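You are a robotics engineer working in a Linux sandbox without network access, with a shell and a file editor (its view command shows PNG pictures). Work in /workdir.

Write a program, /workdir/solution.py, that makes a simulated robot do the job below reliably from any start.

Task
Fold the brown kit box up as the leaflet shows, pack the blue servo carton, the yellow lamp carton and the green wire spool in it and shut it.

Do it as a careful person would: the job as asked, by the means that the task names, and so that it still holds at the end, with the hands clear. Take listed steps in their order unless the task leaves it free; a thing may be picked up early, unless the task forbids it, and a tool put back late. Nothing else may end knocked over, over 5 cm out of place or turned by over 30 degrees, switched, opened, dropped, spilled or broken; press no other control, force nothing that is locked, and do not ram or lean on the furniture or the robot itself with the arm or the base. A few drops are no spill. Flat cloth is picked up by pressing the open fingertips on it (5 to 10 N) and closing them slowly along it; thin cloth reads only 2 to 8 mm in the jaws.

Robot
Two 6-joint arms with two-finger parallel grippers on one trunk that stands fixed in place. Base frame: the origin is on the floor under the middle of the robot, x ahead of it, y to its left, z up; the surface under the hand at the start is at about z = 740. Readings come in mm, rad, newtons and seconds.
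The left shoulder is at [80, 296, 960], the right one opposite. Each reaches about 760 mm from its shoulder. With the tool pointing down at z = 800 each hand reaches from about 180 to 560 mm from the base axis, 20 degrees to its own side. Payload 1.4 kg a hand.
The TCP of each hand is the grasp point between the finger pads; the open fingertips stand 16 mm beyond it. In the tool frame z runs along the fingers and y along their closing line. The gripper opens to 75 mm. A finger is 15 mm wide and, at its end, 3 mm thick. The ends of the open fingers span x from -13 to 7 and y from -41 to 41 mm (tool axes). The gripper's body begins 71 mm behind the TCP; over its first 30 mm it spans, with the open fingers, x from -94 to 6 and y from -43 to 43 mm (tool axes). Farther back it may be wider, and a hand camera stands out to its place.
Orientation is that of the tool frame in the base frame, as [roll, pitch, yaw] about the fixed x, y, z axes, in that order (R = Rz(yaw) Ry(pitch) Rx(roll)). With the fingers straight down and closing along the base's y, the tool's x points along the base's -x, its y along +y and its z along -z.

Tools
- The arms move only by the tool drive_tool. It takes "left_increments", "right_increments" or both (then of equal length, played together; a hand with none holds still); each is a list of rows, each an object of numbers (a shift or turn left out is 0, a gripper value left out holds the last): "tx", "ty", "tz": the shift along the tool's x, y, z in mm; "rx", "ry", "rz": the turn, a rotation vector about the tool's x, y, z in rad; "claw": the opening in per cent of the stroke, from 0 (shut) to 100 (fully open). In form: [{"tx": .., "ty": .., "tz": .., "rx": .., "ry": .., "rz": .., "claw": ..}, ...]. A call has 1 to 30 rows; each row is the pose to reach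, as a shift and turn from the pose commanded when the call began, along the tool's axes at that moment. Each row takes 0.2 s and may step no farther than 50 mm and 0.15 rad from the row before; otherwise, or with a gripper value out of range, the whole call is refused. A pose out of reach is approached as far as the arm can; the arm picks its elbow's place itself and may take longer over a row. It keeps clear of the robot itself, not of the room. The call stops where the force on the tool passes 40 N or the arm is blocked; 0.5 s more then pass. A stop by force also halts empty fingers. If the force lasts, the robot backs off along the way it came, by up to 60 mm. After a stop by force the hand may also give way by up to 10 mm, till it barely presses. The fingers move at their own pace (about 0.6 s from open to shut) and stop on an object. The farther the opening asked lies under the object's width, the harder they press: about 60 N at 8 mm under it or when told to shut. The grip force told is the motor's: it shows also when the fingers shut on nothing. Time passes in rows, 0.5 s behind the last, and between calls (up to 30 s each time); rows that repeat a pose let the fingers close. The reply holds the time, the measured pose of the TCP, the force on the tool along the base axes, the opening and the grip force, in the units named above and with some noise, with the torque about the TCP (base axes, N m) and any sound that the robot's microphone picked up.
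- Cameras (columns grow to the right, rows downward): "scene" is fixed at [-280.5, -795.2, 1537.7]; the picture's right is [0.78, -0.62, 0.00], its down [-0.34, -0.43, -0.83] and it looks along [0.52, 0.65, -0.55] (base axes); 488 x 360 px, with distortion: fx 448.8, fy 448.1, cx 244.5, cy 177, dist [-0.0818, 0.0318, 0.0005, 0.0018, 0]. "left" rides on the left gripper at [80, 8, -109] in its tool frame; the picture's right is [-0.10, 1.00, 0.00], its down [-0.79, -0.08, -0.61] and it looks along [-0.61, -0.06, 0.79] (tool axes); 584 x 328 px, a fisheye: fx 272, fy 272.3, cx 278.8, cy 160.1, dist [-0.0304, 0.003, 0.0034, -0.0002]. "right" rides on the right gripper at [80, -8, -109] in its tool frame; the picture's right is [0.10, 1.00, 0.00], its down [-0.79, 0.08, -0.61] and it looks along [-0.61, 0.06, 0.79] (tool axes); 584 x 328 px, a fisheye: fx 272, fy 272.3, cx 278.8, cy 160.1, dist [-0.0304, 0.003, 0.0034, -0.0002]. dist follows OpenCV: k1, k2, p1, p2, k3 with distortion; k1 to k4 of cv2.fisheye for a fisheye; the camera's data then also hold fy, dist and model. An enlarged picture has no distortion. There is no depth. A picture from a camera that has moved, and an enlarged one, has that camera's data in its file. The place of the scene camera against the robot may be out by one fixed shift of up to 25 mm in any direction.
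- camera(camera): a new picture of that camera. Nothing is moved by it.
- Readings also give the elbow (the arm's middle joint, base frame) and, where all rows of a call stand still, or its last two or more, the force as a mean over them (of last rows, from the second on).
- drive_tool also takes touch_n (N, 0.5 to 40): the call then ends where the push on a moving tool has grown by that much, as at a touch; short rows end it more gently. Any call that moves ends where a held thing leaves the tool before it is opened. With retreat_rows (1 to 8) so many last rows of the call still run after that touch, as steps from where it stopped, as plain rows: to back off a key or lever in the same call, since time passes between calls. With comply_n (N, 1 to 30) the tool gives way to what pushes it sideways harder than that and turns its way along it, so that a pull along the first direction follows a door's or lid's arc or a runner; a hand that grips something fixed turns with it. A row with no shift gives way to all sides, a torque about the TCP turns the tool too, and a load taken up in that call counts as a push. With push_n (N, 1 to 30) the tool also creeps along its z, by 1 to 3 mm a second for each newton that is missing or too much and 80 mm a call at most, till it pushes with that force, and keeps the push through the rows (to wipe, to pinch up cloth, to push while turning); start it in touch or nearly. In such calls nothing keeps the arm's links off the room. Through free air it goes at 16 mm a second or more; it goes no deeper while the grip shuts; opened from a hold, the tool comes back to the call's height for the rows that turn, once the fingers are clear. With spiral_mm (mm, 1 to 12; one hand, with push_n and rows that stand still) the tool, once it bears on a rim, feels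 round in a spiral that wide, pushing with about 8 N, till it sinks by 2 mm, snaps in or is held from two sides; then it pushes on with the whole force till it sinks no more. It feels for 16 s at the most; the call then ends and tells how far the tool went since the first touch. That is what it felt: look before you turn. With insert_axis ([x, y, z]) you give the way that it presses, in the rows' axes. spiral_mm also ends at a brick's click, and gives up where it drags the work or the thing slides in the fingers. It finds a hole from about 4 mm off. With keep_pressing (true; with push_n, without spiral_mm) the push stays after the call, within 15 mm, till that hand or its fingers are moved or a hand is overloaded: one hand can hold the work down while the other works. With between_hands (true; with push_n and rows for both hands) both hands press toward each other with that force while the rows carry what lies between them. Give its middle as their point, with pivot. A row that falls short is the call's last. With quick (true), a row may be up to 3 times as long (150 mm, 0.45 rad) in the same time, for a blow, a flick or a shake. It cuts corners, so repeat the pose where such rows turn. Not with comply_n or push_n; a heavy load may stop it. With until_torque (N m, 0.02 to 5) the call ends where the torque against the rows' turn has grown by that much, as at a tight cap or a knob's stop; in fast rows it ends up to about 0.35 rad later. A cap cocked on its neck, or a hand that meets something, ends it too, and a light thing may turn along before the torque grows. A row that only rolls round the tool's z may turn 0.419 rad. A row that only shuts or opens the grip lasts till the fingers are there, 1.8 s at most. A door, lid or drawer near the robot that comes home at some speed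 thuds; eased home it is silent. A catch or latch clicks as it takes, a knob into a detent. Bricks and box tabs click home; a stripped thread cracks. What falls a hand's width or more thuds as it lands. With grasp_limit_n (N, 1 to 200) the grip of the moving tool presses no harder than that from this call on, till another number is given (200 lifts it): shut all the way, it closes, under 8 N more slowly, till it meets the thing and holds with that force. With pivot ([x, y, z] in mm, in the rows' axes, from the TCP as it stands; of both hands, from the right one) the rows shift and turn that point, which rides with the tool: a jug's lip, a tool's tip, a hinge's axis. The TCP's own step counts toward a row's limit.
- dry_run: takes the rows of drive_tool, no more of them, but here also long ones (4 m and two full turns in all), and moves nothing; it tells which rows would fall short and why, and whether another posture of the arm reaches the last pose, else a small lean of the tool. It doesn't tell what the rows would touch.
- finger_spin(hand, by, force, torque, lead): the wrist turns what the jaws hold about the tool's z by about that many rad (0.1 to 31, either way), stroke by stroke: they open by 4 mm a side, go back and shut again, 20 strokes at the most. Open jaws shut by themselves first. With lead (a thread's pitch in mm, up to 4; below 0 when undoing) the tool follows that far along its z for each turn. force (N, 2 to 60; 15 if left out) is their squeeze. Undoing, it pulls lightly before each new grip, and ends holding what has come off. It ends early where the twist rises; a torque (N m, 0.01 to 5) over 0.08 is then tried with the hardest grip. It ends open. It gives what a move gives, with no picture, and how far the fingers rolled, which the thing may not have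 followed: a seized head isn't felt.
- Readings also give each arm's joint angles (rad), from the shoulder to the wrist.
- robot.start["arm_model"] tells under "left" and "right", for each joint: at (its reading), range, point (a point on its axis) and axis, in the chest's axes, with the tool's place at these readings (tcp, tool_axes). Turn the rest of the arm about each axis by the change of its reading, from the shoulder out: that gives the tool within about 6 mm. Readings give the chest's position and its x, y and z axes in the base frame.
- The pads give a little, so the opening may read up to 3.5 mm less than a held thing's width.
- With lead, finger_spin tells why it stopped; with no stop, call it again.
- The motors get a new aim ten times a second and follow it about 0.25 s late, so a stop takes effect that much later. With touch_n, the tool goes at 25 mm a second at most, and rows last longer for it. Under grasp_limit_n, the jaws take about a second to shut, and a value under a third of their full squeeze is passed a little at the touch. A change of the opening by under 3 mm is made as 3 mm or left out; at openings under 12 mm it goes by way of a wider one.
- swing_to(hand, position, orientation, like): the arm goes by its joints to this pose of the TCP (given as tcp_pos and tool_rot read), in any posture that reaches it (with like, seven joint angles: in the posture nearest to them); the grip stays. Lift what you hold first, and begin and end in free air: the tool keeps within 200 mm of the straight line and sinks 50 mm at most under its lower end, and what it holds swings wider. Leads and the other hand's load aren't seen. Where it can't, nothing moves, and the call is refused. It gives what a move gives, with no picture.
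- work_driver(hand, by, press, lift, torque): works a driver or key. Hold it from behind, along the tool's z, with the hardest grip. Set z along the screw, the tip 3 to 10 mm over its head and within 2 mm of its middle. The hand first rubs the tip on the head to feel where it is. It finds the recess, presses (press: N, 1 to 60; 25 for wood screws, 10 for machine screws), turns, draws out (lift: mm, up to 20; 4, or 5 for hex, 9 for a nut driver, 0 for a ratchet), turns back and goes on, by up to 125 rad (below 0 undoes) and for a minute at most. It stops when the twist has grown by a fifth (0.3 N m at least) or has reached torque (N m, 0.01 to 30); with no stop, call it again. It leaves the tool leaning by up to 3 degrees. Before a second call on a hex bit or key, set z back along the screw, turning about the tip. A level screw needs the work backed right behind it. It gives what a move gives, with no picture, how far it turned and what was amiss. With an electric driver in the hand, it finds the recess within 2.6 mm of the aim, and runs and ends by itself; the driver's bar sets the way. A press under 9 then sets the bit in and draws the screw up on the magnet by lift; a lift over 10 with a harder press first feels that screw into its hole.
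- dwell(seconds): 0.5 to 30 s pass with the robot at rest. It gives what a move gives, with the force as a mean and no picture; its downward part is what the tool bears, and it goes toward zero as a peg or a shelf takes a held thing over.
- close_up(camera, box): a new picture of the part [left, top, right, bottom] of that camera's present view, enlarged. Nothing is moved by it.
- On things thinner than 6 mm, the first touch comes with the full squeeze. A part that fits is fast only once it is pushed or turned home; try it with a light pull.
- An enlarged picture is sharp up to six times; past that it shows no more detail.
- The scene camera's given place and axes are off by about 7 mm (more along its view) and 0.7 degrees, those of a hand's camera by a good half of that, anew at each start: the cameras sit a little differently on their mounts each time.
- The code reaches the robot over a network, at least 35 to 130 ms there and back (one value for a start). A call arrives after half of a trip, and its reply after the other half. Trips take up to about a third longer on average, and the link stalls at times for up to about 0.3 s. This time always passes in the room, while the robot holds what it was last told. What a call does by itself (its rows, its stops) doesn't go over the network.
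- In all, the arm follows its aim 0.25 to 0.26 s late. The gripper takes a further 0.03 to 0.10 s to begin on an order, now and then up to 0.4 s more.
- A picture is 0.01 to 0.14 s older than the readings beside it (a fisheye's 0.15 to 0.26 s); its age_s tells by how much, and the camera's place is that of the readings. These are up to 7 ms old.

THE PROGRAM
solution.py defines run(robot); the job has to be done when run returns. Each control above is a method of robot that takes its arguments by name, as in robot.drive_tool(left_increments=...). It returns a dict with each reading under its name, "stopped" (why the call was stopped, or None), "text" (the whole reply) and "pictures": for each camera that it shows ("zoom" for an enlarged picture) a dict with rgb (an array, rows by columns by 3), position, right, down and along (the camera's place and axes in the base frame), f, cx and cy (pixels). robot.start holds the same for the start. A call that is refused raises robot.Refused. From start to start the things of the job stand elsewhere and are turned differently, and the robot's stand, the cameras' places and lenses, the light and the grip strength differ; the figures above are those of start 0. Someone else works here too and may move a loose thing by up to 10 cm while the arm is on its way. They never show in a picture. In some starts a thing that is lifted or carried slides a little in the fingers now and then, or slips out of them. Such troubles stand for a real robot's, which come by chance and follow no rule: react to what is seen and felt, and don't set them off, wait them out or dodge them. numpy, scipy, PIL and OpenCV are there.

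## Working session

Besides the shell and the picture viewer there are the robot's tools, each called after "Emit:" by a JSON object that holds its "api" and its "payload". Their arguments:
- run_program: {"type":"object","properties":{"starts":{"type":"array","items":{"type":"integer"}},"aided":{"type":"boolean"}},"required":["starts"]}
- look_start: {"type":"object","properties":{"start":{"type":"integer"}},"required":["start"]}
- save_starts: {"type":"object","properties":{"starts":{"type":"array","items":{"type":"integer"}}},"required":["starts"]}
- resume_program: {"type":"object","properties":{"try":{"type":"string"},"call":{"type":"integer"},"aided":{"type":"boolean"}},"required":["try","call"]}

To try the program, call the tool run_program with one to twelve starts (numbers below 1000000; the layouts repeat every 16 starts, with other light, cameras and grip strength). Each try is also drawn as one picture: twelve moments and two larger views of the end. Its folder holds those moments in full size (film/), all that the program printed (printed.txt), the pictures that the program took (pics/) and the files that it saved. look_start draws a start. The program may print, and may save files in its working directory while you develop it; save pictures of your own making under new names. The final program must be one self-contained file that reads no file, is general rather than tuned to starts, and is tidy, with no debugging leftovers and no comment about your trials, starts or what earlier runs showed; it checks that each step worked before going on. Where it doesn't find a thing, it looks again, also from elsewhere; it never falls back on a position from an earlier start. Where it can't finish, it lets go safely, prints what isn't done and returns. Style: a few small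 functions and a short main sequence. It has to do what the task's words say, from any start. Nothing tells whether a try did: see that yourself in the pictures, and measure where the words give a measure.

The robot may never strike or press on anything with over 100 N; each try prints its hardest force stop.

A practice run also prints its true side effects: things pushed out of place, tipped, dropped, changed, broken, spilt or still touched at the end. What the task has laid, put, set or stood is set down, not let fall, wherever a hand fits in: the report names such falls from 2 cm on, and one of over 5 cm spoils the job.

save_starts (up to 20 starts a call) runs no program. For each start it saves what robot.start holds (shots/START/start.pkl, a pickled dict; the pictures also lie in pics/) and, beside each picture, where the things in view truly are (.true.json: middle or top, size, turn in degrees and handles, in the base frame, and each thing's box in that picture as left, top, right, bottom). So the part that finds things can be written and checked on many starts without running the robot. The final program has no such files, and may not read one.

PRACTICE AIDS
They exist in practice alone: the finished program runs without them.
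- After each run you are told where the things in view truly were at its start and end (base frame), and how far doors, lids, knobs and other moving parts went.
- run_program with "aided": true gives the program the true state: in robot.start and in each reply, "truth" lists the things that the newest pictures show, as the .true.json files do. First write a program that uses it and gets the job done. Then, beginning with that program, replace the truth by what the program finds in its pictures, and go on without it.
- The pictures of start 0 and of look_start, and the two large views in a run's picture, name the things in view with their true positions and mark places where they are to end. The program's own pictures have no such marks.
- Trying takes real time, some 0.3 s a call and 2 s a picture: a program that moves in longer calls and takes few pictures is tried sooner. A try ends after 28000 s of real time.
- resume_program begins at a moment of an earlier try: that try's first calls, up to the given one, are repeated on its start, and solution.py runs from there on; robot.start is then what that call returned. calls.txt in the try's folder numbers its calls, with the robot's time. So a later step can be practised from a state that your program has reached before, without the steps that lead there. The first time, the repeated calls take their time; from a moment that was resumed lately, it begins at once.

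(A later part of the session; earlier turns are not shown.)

```bash
cd /workdir; cat dev/p6_fold.py
```

```text
# ---------------------------------------------------------------- sharing out the work and placing the box for it

DOWN = rot(Y, 180)
TIP = np.array([-1.0, 0.0, TIP_Z])
HOLD = -17.0 * Z
SIDES, RAISED = ("right side", "left side"), 21
FRONT, WALL_TOP = ("front wall", "wall top", "inner wall"), np.array([(-60, -77.5, 51), (60, -77.5, 51)])
BACK, WINGS = ("back wall", "lid", "lid flap"), ("right lid wing", "left lid wing")
EARS = ("left back ear", "right front ear", "right back ear", "left front ear")
STATIONS = {"right side": (425, -75, 148), "left side": (380, -60, 150), "left back ear": (400, -60, 148), "right front ear": (400, -60, 148),
            "right back ear": (400, -40, 210), "left front ear": (400, -40, 210), "inner wall": (400, -40, 180), "back wall": (400, -10, 180),
            "right lid wing": (425, 30, 52), "left lid wing": (425, -30, 128), "lid flap": (420, -30, 108), "lid": (410, -20, 175)}
STRIDE = np.array([20.0, 25.0, 8.0])
PLACES = np.stack(grid(np.arange(260, 501, 20), np.arange(-450, 451, 25), np.arange(-80, 257, 8)), -1)


class Plan(NamedTuple):
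    """Which hand does a piece of work, by which of its paths, and by which path the other hand holds the box."""
    merit: float = -np.inf
    hand: Hand = None
    path: int = 0
    hold: int = 0


def leanings(tilts):
    """Turns of the tool in which the fingers lean from straight down in all directions."""
    tilt, heading, roll = grid(tilts, np.arange(0, 360, 30), np.arange(0, 360, 30))
    keep = (tilt > 0) | (heading == 0)
    return (rot(rot(Z, heading) @ X, tilt) @ rot(Z, roll) @ DOWN)[keep]


def holding(rig, low=(-60, -55), high=(60, 55)):
    """The work of a hand that holds the base down somewhere in this part of it; once items lie there, it holds the wall top."""
    spots = rig.random.uniform(*(WALL_TOP if rig.packed else ((*low, CARD), (*high, CARD))), (2000, 3))
    holds = frame(spots, rig.random.choice(leanings((0, 10, 20, 29)), len(spots))) @ frame(-TIP)

    def stages_for(box):
        return [Stage(box, box.pose @ frame(70 * Z) @ holds), Stage(box, box.pose @ frame(2 * Z) @ holds, 0, HOLD)]

    cost = 2 + 2 * holds[:, 2, 2] + (abs(holds[:, 1, 1]) / 2 if rig.packed else rig.random.uniform(0, 0.2, len(spots)))
    return Work(stages_for, FRONT if rig.packed else ["base", "table"], cost)


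def pair_up(hand, stages, paths, ease, cost, hold, best):
    """The best plan so far, or a better one in which a hand takes one of these paths while the other holds the box."""
    holds = hold.stages_for(stages[0].box)
    holds[1] = holds[1]._replace(box=stages[-2].box)
    helps, steady = hand.other.shortlist(holds, hold.touched, hold.cost, spare=5)
    theirs = np.concatenate([hand.other.chain.balls(stage.pose[helps], stage.width) for stage in holds[1::3]], 1)
    for n, own in list(zip(paths, ease))[::1 + len(paths) // 40]:
        if not len(helps) or own - cost[n] < best.merit + 0.05:
            break
        balls = np.array([hand.chain.balls(stage.pose[n], stage.width) for stage in stages])
        joint = np.minimum(np.minimum(steady, own), (gap(balls[:, None], theirs).min(0) - 20) / 25)
        merit = np.where(joint > 0, joint - (1 - steady) / 4 - hold.cost[helps] - cost[n], -np.inf)
        best = Plan(merit.max(), hand, n, helps[merit.argmax()]) if merit.max() > best.merit else best
    return best


def share_out(rig, stages, work, hold=None, least=-np.inf):
    """The best plan for a piece of work, with more than the least merit; it is 1 where all is easy. With none, it names no hand."""
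    best = Plan(least)
    for hand in rig.hands:
        paths, ease = hand.shortlist(stages, work.touched, work.cost, best.merit)
        if len(paths):
            best = pair_up(hand, stages, paths, ease, work.cost, hold, best) if hold else Plan(ease[0] - work.cost[paths[0]], hand, paths[0])
    return best


def place_of(box):
    return np.r_[box.pose[:2, 3], (yaw_of(box.pose) + 90) % 360 - 90]


def mirrored(place):
    return np.multiply(place, (1, -1, -1)) + (0, 0, 180)


def room_at(rig, places):
    """How far the box would be from each other thing and from tipping off the table at these places (x, y, yaw), and how far it would hang over."""
    box, poses = rig.box.at(np.eye(4)), level(*np.moveaxis(places, -1, 0), TABLE_Z)
    frames = np.array([*box.frames.values()])[EDGE_PANEL[::4]]
    rim = (frames[:, :3, :3] @ EDGE_POINT[::4, :, None])[..., 0] + frames[:, :3, 3]
    points = apply(poses, np.c_[rim[:, :2], rim[:, 2].clip(11)])
    cores = [Block(pose, np.add(low, 10), np.subtract(high, 10)) for name, (pose, low, high) in rig.things.items() if name not in ("table", *rig.packed)]
    footing = rig.inland(apply(poses, (-40 * Y, 60 * Y))).min(-1, keepdims=True) - 25
    return np.concatenate([distances(cores, points).min(-2) - 10, footing], -1), (-rig.inland(points[..., rim[:, 2] < 8, :])).max(-1).clip(0)


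def passable(rig, places, margin=14):
    """Whether at these places the box keeps clear of each thing, or at least is no nearer to it than now."""
    return (room_at(rig, places)[0] > np.minimum(margin, room_at(rig, place_of(rig.box))[0] + margin / 2 - 9)).all(-1)


def ways_to(rig, goals):
    """The ways on which the box can slide to free places, each in small steps from its goal back."""
    start = place_of(rig.box)
    stops = np.vstack([rig.random.normal(start, np.outer(np.linspace(0.5, 3, 1000), STRIDE)), PLACES])
    places = np.vstack([goals, start, *(some[passable(rig, some)] for some in np.array_split(stops, 60))])
    tree = KDTree(places / STRIDE)
    before = dijkstra(tree.sparse_distance_matrix(tree, 1.45), indices=len(goals), return_predecessors=True)[1]

    def way_from(n):
        return [places[n], *way_from(before[n])] if before[n] >= 0 else []

    return [way for way in map(way_from, range(len(goals))) if way]


def legs(rig, way):
    """The ends of the straight legs that a way can be cut down to."""
    ends = [place_of(rig.box)]
    while way:
        n = np.r_[passable(rig, np.linspace(ends[-1], way, 24), 8).all(0)[:-1], True].argmax()
        ends, way = [*ends, way[n]], way[:n]
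    return ends[1:]


def better_way(rig, work, hold, station, merit):
    """The way to a place near the station where a piece of work has more than this merit; empty if there is no such place."""
    offsets = rig.random.normal(0, (45, 70, 20), (900, 3)) * np.linspace(0, 2, 900)[:, None]
    room, overhang = room_at(rig, station + offsets)
    order = np.argsort(norm(offsets / (250, 350, 130), axis=1) + overhang / 800 + (50 - room.min(1)).clip(0) / 120)
    stages, best = work.stages_for(rig.box), []
    for judged, way in enumerate(ways_to(rig, station + offsets[order[room[order].min(1) > 14]])[:200]):
        pose = level(*way[0], TABLE_Z)
        moved = [stage._replace(box=stage.box.at(pose), pose=pose @ inv(rig.box.pose) @ stage.pose) for stage in stages]
        plan = share_out(rig, moved, work, hold, merit)
        gain = plan.merit - (len(legs(rig, way)) - 1) / 8 if plan.hand else -np.inf
        if gain > merit:
            best, merit = way, gain + 0.1
        if best and merit > 0.5 - judged / 80:
            break
    return best


def without_items(rig):
    bare = copy(rig)
    bare.things = {name: block for name, block in rig.things.items() if name not in ITEMS}
    return bare


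def arrange(rig, work, hold, panel, wanted=-0.3):
    """Plan a piece of work on a panel. Where the plan has less than the wanted merit, the box is slid toward the panel's station,
    if need be after items have been put out of its way; failing that, the station's mirror image is tried."""
    twin = " ".join({"left": "right", "right": "left"}.get(word, word) for word in panel.split())
    stations = sorted(np.array([STATIONS[panel], mirrored(STATIONS[twin])]), key=lambda station: abs(station[2] - place_of(rig.box)[2]))
    slid, cleared = 0 if max(rig.box.angles[name] for name in SIDES) > 45 else 3, 0
    while stations:
        plan = share_out(rig, work.stages_for(rig.box), work, hold)
        poor, least = plan.merit < (wanted if not slid else -9), max(plan.merit + 0.3, -1.5 - cleared / 2 - (len(stations) == 1))
        way = better_way(rig, work, hold, stations[0], least) if poor and slid < 3 else []
        print('  plan', where(rig.box.pose), round(plan.merit, 2), plan.hand and plan.hand.side, 'way', np.round(legs(rig, way)).tolist() or None)
        if way:
            slid += 1
            all(slide(rig, place) for place in legs(rig, way))
        elif plan.hand:
            return plan
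        else:
            way = better_way(without_items(rig), work, hold, stations[0], least) if slid < 3 else []
            swept = apply(level(*np.transpose([*way, place_of(rig.box)]), TABLE_Z), surface(rig.box, 25))
            if cleared < 4 and (way or slid > 2 or len(stations) == 1) and clear_from(rig, swept.reshape(-1, 3)):
                cleared += 1
            else:
                stations.pop(0)
    raise Trouble("the work is out of reach")


def take_place(rig, work, plan):
    """The hand goes to its first stage and looks; gives its path as the box then stands."""
    first = work.path(rig.box, plan.path)[0]
    plan.hand.travel(first.pose, first.width)
    confirm(plan.hand)
    return work.path(rig.box, plan.path)


def take_over(rig, work, plan):
    """One hand works alone; gives that hand and its path."""
    plan.hand.other.park()
    return plan.hand, take_place(rig, work, plan)


def take_places(rig, work, hold, panel):
    """One hand holds the box down and the other goes to its first stage; gives that hand, its path and the rest of the holder's."""
    plan = arrange(rig, work, hold, panel)
    hand, helper = plan.hand, plan.hand.other
    if gap(hand.balls(), helper.balls(np.array([stage.pose for stage in hold.path(rig.box, plan.hold)[:2]]))).min() < 40:
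        hand.park()
    above, on, *rest = take_place(rig, hold, Plan(0, helper, plan.hold))
    helper.drive(helper.plan(above.pose) + helper.plan(frame(12 * Z) @ on.pose) + helper.plan(frame(-2 * Z) @ on.pose, step=8)
                 + helper.plan(helper.goal, force=HOLD, point=TIP))
    if apply(helper.pose(), TIP)[2] > apply(on.pose, TIP)[2] + 5:
        print('  high', apply(inv(rig.box.pose) @ helper.pose(), TIP), apply(inv(rig.box.pose) @ on.pose, TIP), (inv(rig.box.pose) @ on.pose)[:3, :3].T.round(2).tolist())
        raise Trouble("the holding hand came down on something")
    print('  hold', helper.side, apply(inv(rig.box.pose) @ helper.pose(), (6, 0, TIP_Z)), (inv(rig.box.pose) @ helper.pose())[:3, 2].round(2).tolist())
    first, *stages = take_place(rig, work, plan)
    hand.move(first.pose)
    print('  work', hand.side, (inv(rig.box.pose) @ stages[0].pose)[:3, [0, 2, 3]].T.round(2).tolist())
    return hand, stages, rest


def leave(hand, *poses):
    """Take the working hand away by these poses, then the holding one."""
    helper = hand.other
    hand.drive([row for pose in poses for row in hand.plan(pose)], others=helper.plan(helper.goal, force=HOLD, point=TIP))
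    helper.move(helper.goal, frame(70 * Z) @ helper.goal)


# ---------------------------------------------------------------- moves of one hand

def set_of(peak):
    """The angle that a crease springs back to."""
    return 0.6 * np.maximum(peak - 13, 0)


def low_corner(turns):
    """The tool's x of the fingertips' lower corner."""
    return -1 - 7 * np.sign(turns[..., 2, 0].round(3))


def pry(rig, name):
    """One finger holds the card down, the other takes a flap's edge, and the hand tilts."""
    print('PRY', name)
    tabs = name == "inner wall"
    edge = apply(inv(Box(rig.box.pose).frame(name)) @ rig.box.frame(name), (BOUNDS[name][1][0] - 3 * tabs, 0, -CARD / 2))
    back, press, flat = min(70.5 - edge[0], 32), -19 * Z, edge[2] < 1.5
    wide, narrow = 75, edge[0] + back
    along, lean, side, tilt = grid(np.linspace(-1, 1, 7) * (20 if tabs else 58), np.arange(-36, 37, 6), (1, -1), (42, 35, 28, 21))
    turns = rot(X, lean) @ rot(Z, 90 * side) @ DOWN

    def tips(width):
        return np.c_[low_corner(turns), side * (width / 2 + 1.5), 0 * side + TIP_Z]

    def poses(box, width, slope, height=0):
        inner = frame((-back, 0, CARD / 2 + height) + np.multiply.outer(along, Y), rot(-Y, slope) @ turns)
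        return Box(box.pose).frame(name) @ inner @ frame(-tips(width))

    def stages_for(box):
        return [Stage(box, poses(box, wide, -2, max(edge[2], 0) + 45), wide), Stage(box, poses(box, wide, -2), wide, press),
                Stage(box.folded({name: 60}), poses(box, narrow, tilt), wide)]

    lying = ["table", name, *(panel for panel in PANELS if rig.box.frame(panel)[2, 2] > 0.7)]
    work = Work(stages_for, lying, abs(lean) / 70 + (abs(lean) - 20).clip(0) / 8 + abs(along) / 400 + (42 - tilt) / 50 + (tilt < 28))
    plan = arrange(rig, work, None, name if name in SIDES else "inner wall", 0.55)
    hand, (above, on, _) = take_over(rig, work, plan)
    box, n, grip = rig.box, plan.path, 12 if flat else 8
    tip = tips(narrow)[n]
    between = tip * (1, 0.5 if flat else 0.8, 1)
    print('  along', along[n], 'lean', lean[n], 'side', side[n], 'tilt', tilt[n])
    rows = hand.plan(above.pose) + hand.plan(frame(8 * Z) @ on.pose) + hand.plan(on.pose, step=8)
    rows += hand.plan(on.pose, force=press, point=between) + hand.plan(poses(box, narrow, -2)[n], narrow, press, between)
    if hand.drive(rows + hand.plan(hand.goal, 45 * (tabs and not flat), press, between)[-1:] * 2, grip):
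        trace(hand, 'squeezed')
        hand.move(poses(box, narrow - 4, tilt)[n], force=press, point=tip, step=35, grip=grip)
        trace(hand, 'tilted')
    rows = hand.plan(hand.goal @ frame((tips(narrow - 4) - tips(wide))[n]), wide, press / 4, tip)
    hand.drive(rows + hand.plan(poses(box, wide, tilt / 2, 25)[n]) + hand.plan(poses(box, wide, -2, 75)[n], step=30))
    crease = "wall top" if tabs else name
    review(hand, {crease: box.angles[crease] + 9})


def finger_points(opening):
    """Points on the fingers' outer edges, in the tool frame."""
    z = np.arange(TIP_Z, -45, -3)
    x, y = np.interp(z, *FINGER_SLOPE) + 1.8 * (z > 15), 0.95 + np.interp(z, *FINGER_THICKNESS)
    return np.vstack([np.c_[a + 0 * z, s * (b + opening / 2), z] for a, b in ((FINGER_EDGE_X, y), (x, y / 2 + 1.5)) for s in (1, -1)])


def carrying(rig, name, peak=0, shift=np.zeros(3)):
    """The work of pinching a side and turning it to a peak angle, or of sliding the box by it by a shift (x, y, yaw)."""
    (low, high), random, rest, count = BOUNDS[name], rig.random, rig.box.angles[name], 4000
    tips = random.uniform((8, low[1] + 10, 0), (high[0] - 10, high[1] - 10, 0), (count, 3))
    least, most = (87, 89) if rig.locked else (min(rest, 89), min(rest + 48, 91))
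    lean, hold = random.uniform((-60, least), (60, most), (count, 2)).T
    grips = frame(tips, rot(Z, lean) @ rot(Y, -90) @ rot(Z, random.choice((90, 270), count))) @ frame(-TIP)
    short = np.radians(hold - rest)
    around = frame(np.c_[high[0] * (np.cos(short) - 1), 0 * short, np.minimum(10 - high[0] * np.sin(short), 0)]) @ grips
< truncated lines 278-295 >
... a work of carrying, after which the side should rest at this angle."""
    hand, (above, near, around, *held, opened, clear, away) = take_over(rig, work, plan)
    hand.move(above.pose, near.pose, around.pose)
    hand.drive(linger(hand.plan(around.pose, 20), 1) + hand.plan(held[0].pose, 0, step=12) + hand.plan(held[0].pose, 0)[-1:] * 3)
    trace(hand, f'pinched {name} {apply(inv(truth(rig).frame(name)) @ held[0].pose, TIP)} {(inv(rig.box.pose) @ held[0].pose)[:3, 2].round(2).tolist()}')
    done = hand.move(*(stage.pose for stage in held), force=-3 * Z)
    trace(hand, 'carried')
    if not done:
        rig.doubt[name] = UNSEEN
        raise Trouble("the box cannot be carried by its side")
    hand.drive(linger(hand.plan(opened.pose, opened.width), 2) + hand.plan(clear.pose) + hand.plan(away.pose))
    rig.box = away.box.folded(rig.locked)
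    review(hand, {} if rig.locked else {name: rest})


def slide(rig, place):
    """Take the box by a raised side and slide it to a place, in as many goes as that needs; False if no hand can."""
    for _ in range(6):
        way = place - place_of(rig.box)
        for share in np.array([1, 0.5, 0.3]) / np.ceil(abs(way[2]) / 70 + 0.01):
            works = [(name, carrying(rig, name, shift=share * way)) for name in SIDES if rig.box.angles[name] > 45]
            plan, name, work = max(((share_out(rig, work.stages_for(rig.box), work), name, work) for name, work in works), key=lambda option: option[0].merit)
            if plan.merit > 0:
                break
        if not plan.hand:
            return False
        print('SLIDE', (share * way).round(), name, plan.hand.side, round(plan.merit, 2))
        carry(rig, name, work, plan, rig.box.angles[name])
        if share > 0.9 or norm((place - place_of(rig.box)) * (1, 1, 2)) < 14:
            break
    return True


def turn_up(rig, name):
    """Pinch a side that has been pried up and turn it past upright."""
    print('TURN', name)
    work = carrying(rig, name, 115)
    carry(rig, name, work, arrange(rig, work, None, name), 53)


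def ease_of_turning(rig, name):
    """The merit of turning a side up where the box stands, once it has been pried."""
    pried = copy(rig)
    pried.box = rig.box if rig.box.angles[name] > RAISED else rig.box.folded({name: 30})
    work = carrying(pried, name, 115)
    return share_out(rig, work.stages_for(pried.box), work).merit


# ---------------------------------------------------------------- moves of two hands

LOCKED = dict.fromkeys((*FRONT, *SIDES, "right front ear", "left front ear"), 89.5)
SPRUNG = [{**dict.fromkeys(LOCKED, 86), **dict(zip(FRONT, angles))} for angles in ((52, 45, 62), (52, 48, 35), (52, 48, 8), (15, 42, 15), (2, 80, 5))]


def from_above(stages):
    """The stages, led by two in which the hand comes down to the first."""
    box, poses, width, _ = stages[0]
    return [Stage(box, frame(height * Z) @ poses, width) for height in (55, 10)] + stages


def bend(hand, stages, most, hold=HOLD, share=0.7, slack=np.inf):
    """Follow the stages against the card's spring, adding force up to the most where the hand falls short; False if it gets stuck.

    The other hand presses down and holds against the push."""
    helper, extra = hand.other, np.zeros(3)
    anchor = apply(helper.pose(), TIP)
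    for _, pose, width, force in stages:
        for _ in range(2):
            rows = hand.plan(frame((apply(helper.pose(), TIP) - anchor) * (1, 1, 0)) @ pose, width, force + extra, TIP, step=15)
            against = helper.plan(helper.goal, force=hold - (force + extra) * (share, share, 0), point=TIP)
            if not hand.drive(rows, others=against) and "held thing" not in (hand.rig.reply["stopped"] or ""):
                return False
            lag = apply(hand.goal, TIP) - apply(hand.pose(), TIP)
            trace(hand, f'{force @ rig_axes(hand)} {extra @ rig_axes(hand)} lag{lag @ rig_axes(hand)} {(apply(helper.pose(), TIP) - anchor) @ rig_axes(hand)}')
            extra = extra + 0.5 * hand.shortfall(TIP)
            extra *= min(1, most / (norm(extra) + 1e-9))
            if norm(lag) < 6 or norm(extra) > 0.99 * most:
                break
        if hand.opening() > width + 4.5:
            hand.drive(linger(hand.plan(hand.goal, width, force + extra, TIP), 3))
        if norm(lag) > slack or hand.opening() > width + 4.5:
            return False
    return True


def touching(box, name, spots, turns):
    """Poses with these turns in which the shut fingers, their tip led toward spots (x, y, 0) of a panel, first touch its outer face.

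    Also gives by how much their shaft, 10 mm or more above the tip, meets the panel before the tip does."""
    panel, (low, high) = box.frame(name), BOUNDS[name]
    fingers = (finger_points(0) - TIP) @ np.swapaxes(turns, -1, -2)
    local = spots[:, None] + fingers @ panel[:3, :3]
    depth = np.where(((local[..., :2] > low[:2] - 4) & (local[..., :2] < high[:2] + 4)).all(-1), local[..., 2], -50)
    back = depth.max(-1).clip(0)
    poses = frame(apply(panel, spots - np.multiply.outer(back + CARD / 2, Z)), turns) @ frame(-TIP)
    return poses, np.where(fingers[..., 2] > 10, depth, -50).max(-1) - np.where(fingers[..., 2] < 5, depth, -50).max(-1)


def push(rig, name, peak, touch, spring, cost):
    """Push a panel round to a peak angle with the shut fingers, hold it there and let it come back.

    The touch gives the fingers' poses for a state of the box, the spring the card's force for an angle and a strain."""
    rest = rig.box.angles[name]

    def stages_for(box):
        angles = (rest - min(20, 0.26 * rest) if name in SIDES else rest - 20, *np.linspace(rest + 20, peak - 12, int((peak - rest) / 25)), peak)
        return from_above([Stage(box.folded({name: max(angle, rest)}), touch(box.folded({name: angle})), 0,
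                                 box.frame(name, angle)[:3, 2] * spring(angle, max(angle - max(rest, set_of(angle)), 0))) for angle in angles])

    work = Work(stages_for, [name, PANELS[name][0]], cost - cost.min())
    hand, stages, _ = take_places(rig, work, holding(rig), "lid" if name in WINGS else name)
    back = [pose for box, pose, *_ in stages[1:] if box.angles[name] > 50][::-1] if bend(hand, stages, 3) else [hand.goal]
    rig.ask("dwell", seconds=6 if peak > 120 else 0.5)
    trace(hand, 'held')
    leave(hand, *back, frame(60 * Z) @ back[-1])
    ears = {ear: -35 for ear in EARS if PANELS[ear][0] == name and rig.box.angles[ear] < 20}
    review(hand, {**{side: 88 for side in SIDES if side == PANELS[name][0]}, name: 90, **ears})


def push_in(rig, name, peak):
    """Push a side or a wing toward the box's middle."""
    print('PUSH', name, peak)
    turns, inward = leanings((0, 10, 20, 30, 40)), Box(np.eye(4)).frame(name, 90)[:3, 2]
    spots = np.tile(0.75 * BOUNDS[name][1] * X, (len(turns), 1))
    push(rig, name, peak, lambda box: touching(box, name, spots, box.pose[:3, :3] @ turns)[0],
         lambda angle, strain: 0.1 * strain + 0.78 * max(angle - 136, 0), 2 * norm(turns[:, :, 2] - unit(inward - 2.5 * Z), axis=1))


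def push_ear(rig, name):
    """The hand turns along with the ear, so that the fingers touch it with their tip alone."""
    print('PUSH', name)
    turns, (far, height, follow) = rig.random.choice(leanings((0, 10, 20, 30)), 9000), rig.random.uniform((40, -6, 0), (46, 8, 0.9), (9000, 3)).T
    spots = np.c_[far, height * np.sign(rig.box.frame(name)[2, 1]), 0 * far]

    def touch(box):
        return touching(box, name, spots, rot(-box.frame(name)[:3, 1], follow * (box.angles[name] - 80)) @ box.pose[:3, :3] @ turns)

    cost, side = (height + 6) / 100 + follow / 5, [rig.box.blocks()[PANELS[name][0]]]
    for angle in np.linspace(rig.box.angles[name], 160, 6):
        poses, overhang = touch(rig.box.folded({name: angle}))
        cost += (overhang + 1).clip(0) / 14 + (4 - distances(side, apply(poses, finger_points(0))).min((1, 2))).clip(0) / 5
    turns, spots, follow, cost = (each[np.argsort(cost)[:2000]] for each in (turns, spots, follow, cost))
    push(rig, name, 162, lambda box: touch(box)[0], lambda angle, strain: 0.03 * strain, cost)


def twist(rig, name, peak):
    """Pinch a wing or the flap, turn it round its crease to a peak angle, and hold it there."""
    print('TWIST', name, peak)
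    (low, high), random = BOUNDS[name], rig.random
    tips, lean = random.uniform((12, low[1], 0), (high[0], high[1], 0), (9000, 3)), random.uniform(-125, 125, 9000)
    grips = frame(tips, rot(Z, lean) @ rot(Y, -90) @ rot(Z, random.choice((90, 270), 9000))) @ frame(-TIP)
    outline = OUTLINES[name][:, :2].astype(np.float32)
    inside = np.array([[cv2.pointPolygonTest(outline, p[:2], True) for p in apply(grip, (TIP, TIP - 14 * Z, TIP - 42 * Z))] for grip in grips])
    grips = grips[(inside[:, 0] > 10) & (inside[:, 1] > 5) & (inside[:, 2] < 0) & (grips[:, :3, 2] @ rig.box.frame(name)[2, :3] < 0.3)]
    fingers = apply(inv(rig.box.frame("lid")) @ rig.box.frame(name, peak) @ grips, finger_points(CARD))
    cramped = (CARD / 2 + 3 - np.where(fingers[..., 0] < BOUNDS["lid"][1][0], fingers[..., 2], 50).min(1)).clip(0)
    last, planned = max(set_of(peak) + 7, rig.box.angles[name]), min(peak - 16, 138)

    def stages_for(box):
        rest = box.angles[name]
        steps = [(rest, 50, 45), (rest, 0, 45), *((a, 0, 0) for a in np.linspace(rest, planned, 5)), (last, 0, 25), (last, 55, 25)]
        return [Stage(box.folded({name: angle}), box.frame(name, angle) @ grips @ frame(-back * Z), width) for angle, back, width in steps]

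    flap = ["lid flap"] * bool(rig.box.angles["lid flap"] < 40)
    work = Work(stages_for, [name, "back wall", "lid", *flap], cramped / 4)
    hand, (around, pinched, *_, opened, away), _ = take_places(rig, work, holding(rig, (-50, -55), (50, 10)), name)
    grip = inv(pinched.box.frame(name)) @ pinched.pose
    hand.drive(hand.plan(around.pose) + hand.plan(pinched.pose, 15) + hand.plan(pinched.pose, 0)[-1:] * 3)
    trace(hand, f'pinched {apply(grip, TIP)} {grip[:3, 2]} {apply(inv(truth(rig).frame(name)) @ hand.pose(), TIP)}')
    hand.move(*(rig.box.frame(name, angle) @ grip for angle in np.linspace(rig.box.angles[name], peak, 8)))
    rig.ask("dwell", seconds=6 if peak > 130 else 0.5)
    trace(hand, 'held')
    hand.move(*(rig.box.frame(name, angle) @ grip for angle in np.linspace(peak, last, 4)))
    hand.drive(linger(hand.plan(opened.pose, opened.width), 2))
    leave(hand, away.pose)
    review(hand, {**dict.fromkeys(flap, 5), "lid": rig.box.angles["lid"], name: last})


# Creases of the front wall, the wall top and the inner wall; where the leading fingertip is, from the front wall's crease
# toward the lid and upward; the fingers' tilt and opening; the push toward the lid and upward.
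FLATTEN = (((0, 26, 2), (-40, 8), 42, 0, (0, 0)), ((0, 8, 0), (-62, 6), 42, 0, (0, -2)), ((0, 4, 0), (-84, 6), 42, 0, (0, -1)))
RAISE = (((0, 26, 2), (-112, 7), 42, 0, (0, 0)), ((0, 26, 2), (-84, 8), 42, 0, (0, 0)),
         ((2, 50, 6), (-58, 9), 42, 0, (1, 0.5)), ((20, 42, 6), (-51, 27), 46, 0, (2, 1.2)),
         ((38, 42, 6), (-39, 43), 50, 0, (2.4, 1.4)), ((54, 44, 7), (-22, 62), 54, 46, (1.6, 0.4)),
         ((64, 46, 8), (-3, 77), 55, 46, (1.5, 0.8)), ((76, 50, 9), (12, 75), 54, 44, (1.7, -1)),
         ((85, 54, 9), (20, 70), 52, 42, (2.5, -2)), ((90, 54, 9), (25, 67), 50, 41, (3.5, -3)), ((90, 54, 9), (26, 65), 48, 40, (3.5, -5)))
WRAP = (((89, 64, 14), (29, 59), 42, 39, (2.5, -7)), ((89, 92, 17), (30, 46), 31, 38, (1.5, -8)),
        ((89, 98, 26), (33, 36), 17, 37, (0, -9)), ((89, 98, 36), (33, 29), 8, 36, (-1, -9)),
        ((89, 98, 48), (30, 23), 3, 32, (0, -9)), ((89, 95, 64), (23, 17), 0, 25, (0, -9)),
        ((90, 82, 83), (16, 14), 0, 17, (0, -6)), ((90, 80, 100), (3, 12), 0, 0, (0, -3)))


def squeeze(hand, pose):
    """Pinch the inner wall to the front wall, then ease the grip while pressing down, till the tabs click."""
    for lower in range(4):
        hand.drive(linger(hand.plan(frame(-lower * Z) @ pose, 0), 8))
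        trace(hand, f'squeezed')
        if hand.opening() < 11:
            break
        hand.drive(linger(hand.plan(frame(-(lower + 1) * Z) @ pose, hand.opening() + 12), 3))
    for grip, down in ((13, 18), (13, 26), (17, 29), (10, 26), (7, 18)):
        if not hand.rig.clicks:
            hand.drive(linger(hand.plan(pose, 0, -down * Z, TIP), 10), grip)
            trace(hand, f'eased {grip}')


def roll_front(rig):
    """Push the front wall up, roll its top over the ears and squeeze the inner wall down till its tabs click.

    An inner wall that stands too steep for the fingers to lift the front wall by it is stroked down first."""
    print('ROLL')
    along, lean, side = grid((-15, 0, 15), np.arange(-32, 33, 4), (1, -1))
    steep = int(rig.box.angles["front wall"] < 20 and sum(rig.box.angles[name] for name in FRONT) > 41)

    def stages_for(box):
        stages = []
        for angles, (y, z), tilt, width, force in FLATTEN * steep + RAISE + WRAP:
            turns = rot(X, tilt) @ rot(Y, lean) @ rot(Z, 90 + 90 * side) @ DOWN
            tips = np.c_[low_corner(turns), -side * (width / 2 + 3 * (sum(angles) < 170)), 0 * side + TIP_Z]
            poses = box.pose @ frame((0, y - 81.5, z) + np.multiply.outer(along, X), turns) @ frame(-tips)
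            stages.append(Stage(box.folded(dict(zip(FRONT, angles))), poses, width, box.pose[:3, :3] @ (0, *force)))
        return from_above(stages)

    work = Work(stages_for, ["table", *FRONT, "right front ear", "left front ear"], abs(lean) / 30 + abs(along) / 100)
    hand, stages, _ = take_places(rig, work, holding(rig), "inner wall")
    if bend(hand, stages[:1 - len(WRAP)], 4, slack=22) and bend(hand, stages[1 - len(WRAP):-1], 9):
        squeeze(hand, stages[-1].pose)
    hand.drive(linger(hand.plan(hand.goal, max(hand.opening() + 8, 30)), 2))
    leave(hand, frame(90 * Z) @ hand.goal)
    rig.locked, rig.box = {}, rig.box.folded(SPRUNG[1])
    if tell_apart(hand, LOCKED, *SPRUNG) is LOCKED:
        rig.locked = LOCKED
    else:
        rig.clicks = 0
    review(hand, {name: rig.box.angles[name] for name in SIDES})


def seat_front(rig):
    """Press on the wall top, so that the tabs go all the way home."""
    print('SEAT')
    turns = leanings((0, 10))
    spots = rig.random.uniform(*WALL_TOP * (0.5, 1, 1), (len(turns), 3))

    def stages_for(box):
        return from_above([Stage(box, box.pose @ frame(spots, turns) @ frame(-TIP), 0, -20 * Z)])

    work = Work(stages_for, FRONT, 3 * (1 + turns[:, 2, 2]) + abs(turns[:, 1, 1]))
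    hand, (above, near, on) = take_over(rig, work, arrange(rig, work, None, "inner wall"))
    hand.move(above.pose, near.pose)
    hand.drive(hand.plan(on.pose, step=8) + linger(hand.plan(frame(-2 * Z) @ on.pose, force=on.force, point=TIP), 5))
    trace(hand, 'seated')
    hand.move(on.pose, above.pose)
    review(hand, {name: rig.box.angles[name] for name in EARS if "back" in name})
```

```bash
cd /workdir; cat dev/p4_hand.py; ls runs/079_start71; tail -5 runs/079_start71/calls.txt | cut -c1-300
```

```text
# ---------------------------------------------------------------- the hands

FURNITURE = {"table": Block(np.eye(4), (-2000, -2000, 0), (2000, 2000, TABLE_Z)),
             "shelf": Block(np.eye(4), (-200, -445, 805), (192, 445, 885)),
             "trunk": Block(np.eye(4), (-200, -110, 0), (80, 110, 2000)),
             "left post": Block(np.eye(4), (10, 250, 885), (115, 350, 1000)),
             "right post": Block(np.eye(4), (10, -350, 885), (115, -250, 1000))}


class Trouble(Exception):
    """A move did not work, or cannot be done as things stand."""


class Stage(NamedTuple):
    """A moment in a hand's work: the box's state, the tool's pose or a choice of poses, its opening and its push."""
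    box: Box
    pose: np.ndarray
    width: float = 0
    force: np.ndarray = np.zeros(3)


class Work(NamedTuple):
    """A choice of paths for a hand: their stages for a given box, what the fingers may touch, and each path's cost."""
    stages_for: Callable
    touched: list
    cost: np.ndarray

    def path(self, box, n):
        return [stage._replace(pose=stage.pose[n]) for stage in self.stages_for(box)]


def linger(rows, count):
    return rows + rows[-1:] * count


class Hand:
    """One arm. Poses are true poses in the base frame; the readings' errors are calibrated out."""

    STIFFNESS = np.array([80.0, 80.0, 80.0, 10.0, 10.0, 10.0])
    FLEX = np.array([0, 0.0005, 0.002, 0.008, 0.008, 0])
    FRICTION = np.array([0.003, 0.006, 0.004, 0.003, 0.003, 0.004])
    MOST_YIELD = 0.29

    def __init__(self, rig, side):
        start = rig.robot.start
        self.rig, self.side, self.nominal, self.chain = rig, side, Chain(start, side), Chain(start, side)
        self.lead, self.load = np.zeros((2, 6))
        self.command = self.reading()
        self.goal, self.width, self.unsure = self.pose(), self.opening(), True
        self.mount = inv(self.reading()) @ camera_pose(start["pictures"][side])
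        self.lens = start["pictures"][side]
        self.grey = table_grey(self.lens["rgb"])

    @property
    def other(self):
        return self.rig.hands[self.side == "left"]

    def pointing(self, position, tilt, roll):
        """The pose in which the fingers point down and, by the tilt, away from the arm's base."""
        away = np.asarray(position)[..., :2] - self.chain.base
        heading = np.degrees(np.arctan2(away[..., 1], away[..., 0]))
        return frame(position, rot(Z, heading) @ rot(Y, 180 - tilt) @ rot(Z, roll))

    def reading(self):
        rotation = Rotation.from_euler("xyz", self.rig.reply[self.side + "_tool_rot"])
        return frame(self.rig.reply[self.side + "_tcp_pos"], rotation.as_matrix())

    def opening(self):
        return self.rig.reply[self.side + "_gripper_width"]

    def balls(self, pose=None):
        return self.chain.balls(self.goal if pose is None else pose, self.width)

    def torque(self):
        """What the joints press with, from how far they trail their command."""
        lag = self.nominal.solve(self.command)[0] - self.nominal.solve(self.reading())[0]
        return self.STIFFNESS * (lag - np.clip(lag, -0.008, 0.008))

    def pose(self, reading=None):
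        """The true pose now, or for an earlier reading in free air."""
        reading, torque = (self.reading(), self.torque()) if reading is None else (reading, 0)
        q = self.nominal.solve(reading)[0]
        return self.chain.pose(q + self.FLEX * (self.chain.gravity(q) - torque)) @ inv(self.nominal.pose(q)) @ reading

    def command_for(self, pose):
        q = self.chain.solve(pose)[0]
        aim = q - self.FLEX * (self.chain.gravity(q) - self.load) + self.lead + self.load / self.STIFFNESS
        return self.nominal.pose(aim) @ inv(self.chain.pose(q)) @ pose

    def plan(self, pose, width=None, force=(0, 0, 0), point=(0, 0, TIP_Z), step=20.0):
        """Commands and openings that lead to a pose in which the tool's point presses with a force.

        Each joint is led by what its friction holds it back, and by what it yields under the force."""
        width = self.width if width is None else width
        q, end = self.chain.solve(self.goal)[0], self.chain.solve(pose)[0]
        J = self.chain.jacobian(end)
        load = J.T @ np.r_[force, np.cross(pose[:3, :3] @ point, force)] / 1000
        load /= max(1, norm(J[3:] @ (load / self.STIFFNESS)) / self.MOST_YIELD)
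        d, give = log6(inv(self.goal) @ pose), J @ ((load - self.load) / self.STIFFNESS)
        count = int(max((norm(d[:3]) + norm(give[:3])) / step, (norm(d[3:]) + norm(give[3:])) / min(0.125, step * 0.008),
                        abs(width - self.width) / 40)) + 1
        start, rows = (self.goal, self.load, self.width), []
        for k in np.arange(1, count + 1) / count:
            self.goal = start[0] @ exp6(d * k)
            self.load, self.width = start[1] + k * (load - start[1]), start[2] + k * (width - start[2])
            last, q = q, self.chain.solve(self.goal)[0]
            self.lead = np.clip(self.lead + 2 * (q - last), -self.FRICTION, self.FRICTION)
            rows.append((self.command_for(self.goal), self.width))
        return rows

    def followed(self):
        """Whether the last call ran as commanded; if not, the hand takes its bearings from where it is."""
        stopped, complaints = self.rig.reply["stopped"], re.findall(self.side + " hand out of reach.*", self.rig.reply["text"])
        short = max(map(float, re.findall(r"short by ([\d.]+) mm", " ".join(complaints))), default=0)
        self.unsure |= bool(stopped or complaints)
        if stopped:
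            self.command, self.load = self.reading(), np.zeros(6)
            self.goal = self.pose()
        elif short > 15:
            self.goal = self.pose()
            self.command = self.command_for(self.goal)
        return not stopped and short <= 15

    def increments(self, rows):
        steps = [[*log6(inv(self.command) @ command), np.clip(width / 0.75, 0, 100)] for command, width in rows]
        self.command = rows[-1][0]
        return {self.side + "_increments": [dict(zip(("tx", "ty", "tz", "rx", "ry", "rz", "claw"), map(float, s))) for s in steps]}

    def drive(self, rows, grip=200, others=()):
        """Play the rows, along with those of the other hand; False where the robot stopped them."""
        count = max(len(rows), len(others))
        jobs = [(hand, own + own[-1:] * (count - len(own))) for hand, own in ((self, rows), (self.other, others)) if own]
        for k in range(0, count, 30):
            call = {key: value for hand, own in jobs for key, value in hand.increments(own[k:k + 30]).items()}
            self.rig.ask("drive_tool", **call, grasp_limit_n=grip)
            if not all([hand.followed() for hand in self.rig.hands]):
                return False
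        return True

    def shortfall(self, point):
        """The force that would take the tool's point the rest of the way to its goal."""
        J = self.chain.jacobian(self.chain.solve(self.goal)[0])
        J = J[:3] + np.cross(J[3:].T, self.goal[:3, :3] @ point).T
        return np.linalg.solve(J / self.STIFFNESS @ J.T / 1000, apply(self.goal, point) - apply(self.pose(), point))

    def move(self, *poses, grip=200, **how):
        return self.drive([row for pose in poses for row in self.plan(pose, **how)], grip)

    def swing(self, pose):
        """Go through free air by the joints; this also makes the commanded pose known."""
        self.goal, (self.lead, self.load) = pose, np.zeros((2, 6))
        self.command = self.command_for(pose)
        self.rig.ask("swing_to", hand=self.side, position=self.command[:3, 3].tolist(),
                     orientation=Rotation.from_matrix(self.command[:3, :3]).as_euler("xyz").tolist())
        self.unsure = False

    def clearance(self, poses, width, box, touched=()):
        """Least distance to the box and the other things; the fingers may touch the named ones."""
        balls, blocks = self.chain.balls(poses, width)[..., :-Chain.UPPER_BALLS, :], {**box.blocks(), **self.rig.things}
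        near = distances(blocks.values(), balls[..., :3])
        near[..., :Chain.FINGER_BALLS, [name in touched for name in blocks]] = np.inf
        return (near.min(-1) - balls[..., 3]).min(-1)

    def shortlist(self, stages, touched, cost, least=-np.inf, spare=0):
        """The paths through the stages that this arm can follow, best first, and their ease: 1 is easy, 0 is at a limit.

        Their ease less their cost is above the least, and they pass other things with more than the spare distance."""
        q, room = self.chain.solve(np.stack([stage.pose for stage in stages], 1))
        ease = np.minimum(np.minimum(room / 0.3, (2.55 - q[..., 2]) / 0.4).min(-1), 1)
        ease[abs(np.diff(q, axis=1)).max((1, 2)) > 2] = 0
        order = np.argsort(cost - ease + self.rig.random.uniform(0, 0.1, len(ease)))
        floor = np.maximum(0, least + cost)
        order, found = order[(ease > floor)[order]], np.zeros(0, int)
        while len(order) and len(found) < 150:
            some, order = order[:200], order[200:]
            for box, poses, width, force in stages:
                if not len(some):
                    break
                ease[some] = np.minimum(ease[some], (self.clearance(poses[some], width, box, touched) - spare) / 6)
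                backed = self.rig.inland(apply(poses[some], (width / 2 * Y, -width / 2 * Y))).max(-1) > 45
                some = some[(ease > floor)[some] & (backed | (force[2] > -8))]
            found = np.r_[found, some]
        found = found[np.argsort((cost - ease)[found])]
        return found, ease[found]

    def route(self, pose, width):
        """Poses along a way by the joints that keeps clear of everything; two bends in it are tried here and there."""
        start, end = self.chain.solve(self.goal)[0], self.chain.solve(pose)[0]
        avoid, random = self.other.balls(), self.rig.random
        bends, best = np.linspace(start, end, 5)[[1, 3]], (np.inf, None)
        for trial in range(300):
            tried = bends + (trial > 0) * random.normal(0, random.choice((0.05, 0.15, 0.35)), (2, 6)) * random.permutation((trial % 2, 1))[:, None]
            stops = [start, *np.clip(tried, self.chain.low + 0.08, self.chain.high - 0.08), end]
            T = np.concatenate([[self.goal], *map(self.chain.sweep, stops, stops[1:])])
            free = np.minimum(self.clearance(T, width, self.rig.box), gap(self.chain.balls(T, width), avoid) - 20)
            steps = np.arange(len(T))
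            lack = np.minimum(25, np.minimum(free[0] + 2 * steps, free[-1] + 2 * steps[::-1]) - 4) - free
            if lack.clip(0).sum() + len(T) / 2 < best[0]:
                bends, best = tried, (lack.clip(0).sum() + len(T) / 2, lack.max(), [*T[1:-1], pose])
            if best[1] <= 0:
                break
        return best[2] if best[1] < 15 else None

    def travel(self, pose, width=None, first=False):
        """Go to a pose by a free way. An idle other hand makes room for that, unless this one has to go first."""
        for step in (37, 37, 20, 10):
            width = self.width if width is None else width
            way = self.route(pose, width)
            if way is None and not first and not self.other.load.any():
                self.other.park(True)
            elif way and self.move(*way, width=width, step=step):
                if norm(self.pose()[:3, 3] - pose[:3, 3]) > 9: print('  ASTRAY', self.side, log6(inv(self.pose()) @ pose) * [1, 1, 1, 57, 57, 57], self.unsure)
                return self.swing(pose) if self.unsure or norm(self.pose()[:3, 3] - pose[:3, 3]) > 15 else None
        raise Trouble(f"no free way for the {self.side} hand")

    def park(self, first=False):
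        homes = self.pointing(np.array([(250, 400, 1000), (250, 320, 1010), (270, 240, 1020)]) * (1, -self.chain.sign, 1), 0, 0)
        home = homes[self.clearance(homes, 75, self.rig.box).clip(max=35).argmax()]
        if norm(log6(inv(self.goal) @ home)) > 1:
            self.travel(home, first=first)

    def let_go(self):
        """If the hand is low enough to be at something, open it a little and draw it back along its fingers."""
        self.width = self.opening()
        if self.goal[2, 3] < TABLE_Z + 170:
            self.drive(linger(self.plan(self.goal, min(self.width + 20, 75)), 2))
            self.move(frame(25 * Z) @ self.goal @ frame(-65 * Z))

    def sight(self, pose):
        return Sight(self.lens, pose @ self.mount, np.vstack([self.balls(pose), self.other.balls()]))

    def view(self):
        self.rig.ask("dwell", seconds=0.5)
        picture, pose = self.rig.robot.camera(camera=self.side)["pictures"][self.side], self.pose()
        return View(picture, pose @ self.mount, np.vstack([self.balls(pose), self.other.balls()]), self.grey)


class Rig:
    """The robot, its last readings, and what is known of the box, the table and the things on it."""

    def __init__(self, robot):
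        self.robot, self.reply, self.random = robot, robot.start, np.random.default_rng(0)
        self.box, self.doubt, self.locked = Box(np.eye(4)), dict.fromkeys(CREASES, 0.0), {}
        self.things, self.edge, self.clicks, self.packed = dict(FURNITURE), np.eye(4), 0, {}
        self.hands = [Hand(self, "left"), Hand(self, "right")]

    def ask(self, control, **arguments):
        try:
            self.reply = getattr(self.robot, control)(**arguments)
        except self.robot.Refused as refusal:
            raise Trouble(refusal) from refusal
        self.clicks += self.reply["text"].count("click")

    def inland(self, points):
        """How far beyond the table's near edge the points lie."""
        return apply(inv(self.edge), points)[..., 0]
calls.txt
dev.txt
film
film.png
pics
pried.pkl
printed.txt
sides.pkl
solution.py
surveyed.pkl
367 731.3 s drive_tool
368 734.4 s drive_tool
369 736.8 s drive_tool
370 737.9 s dwell
371 738.0 s camera
```

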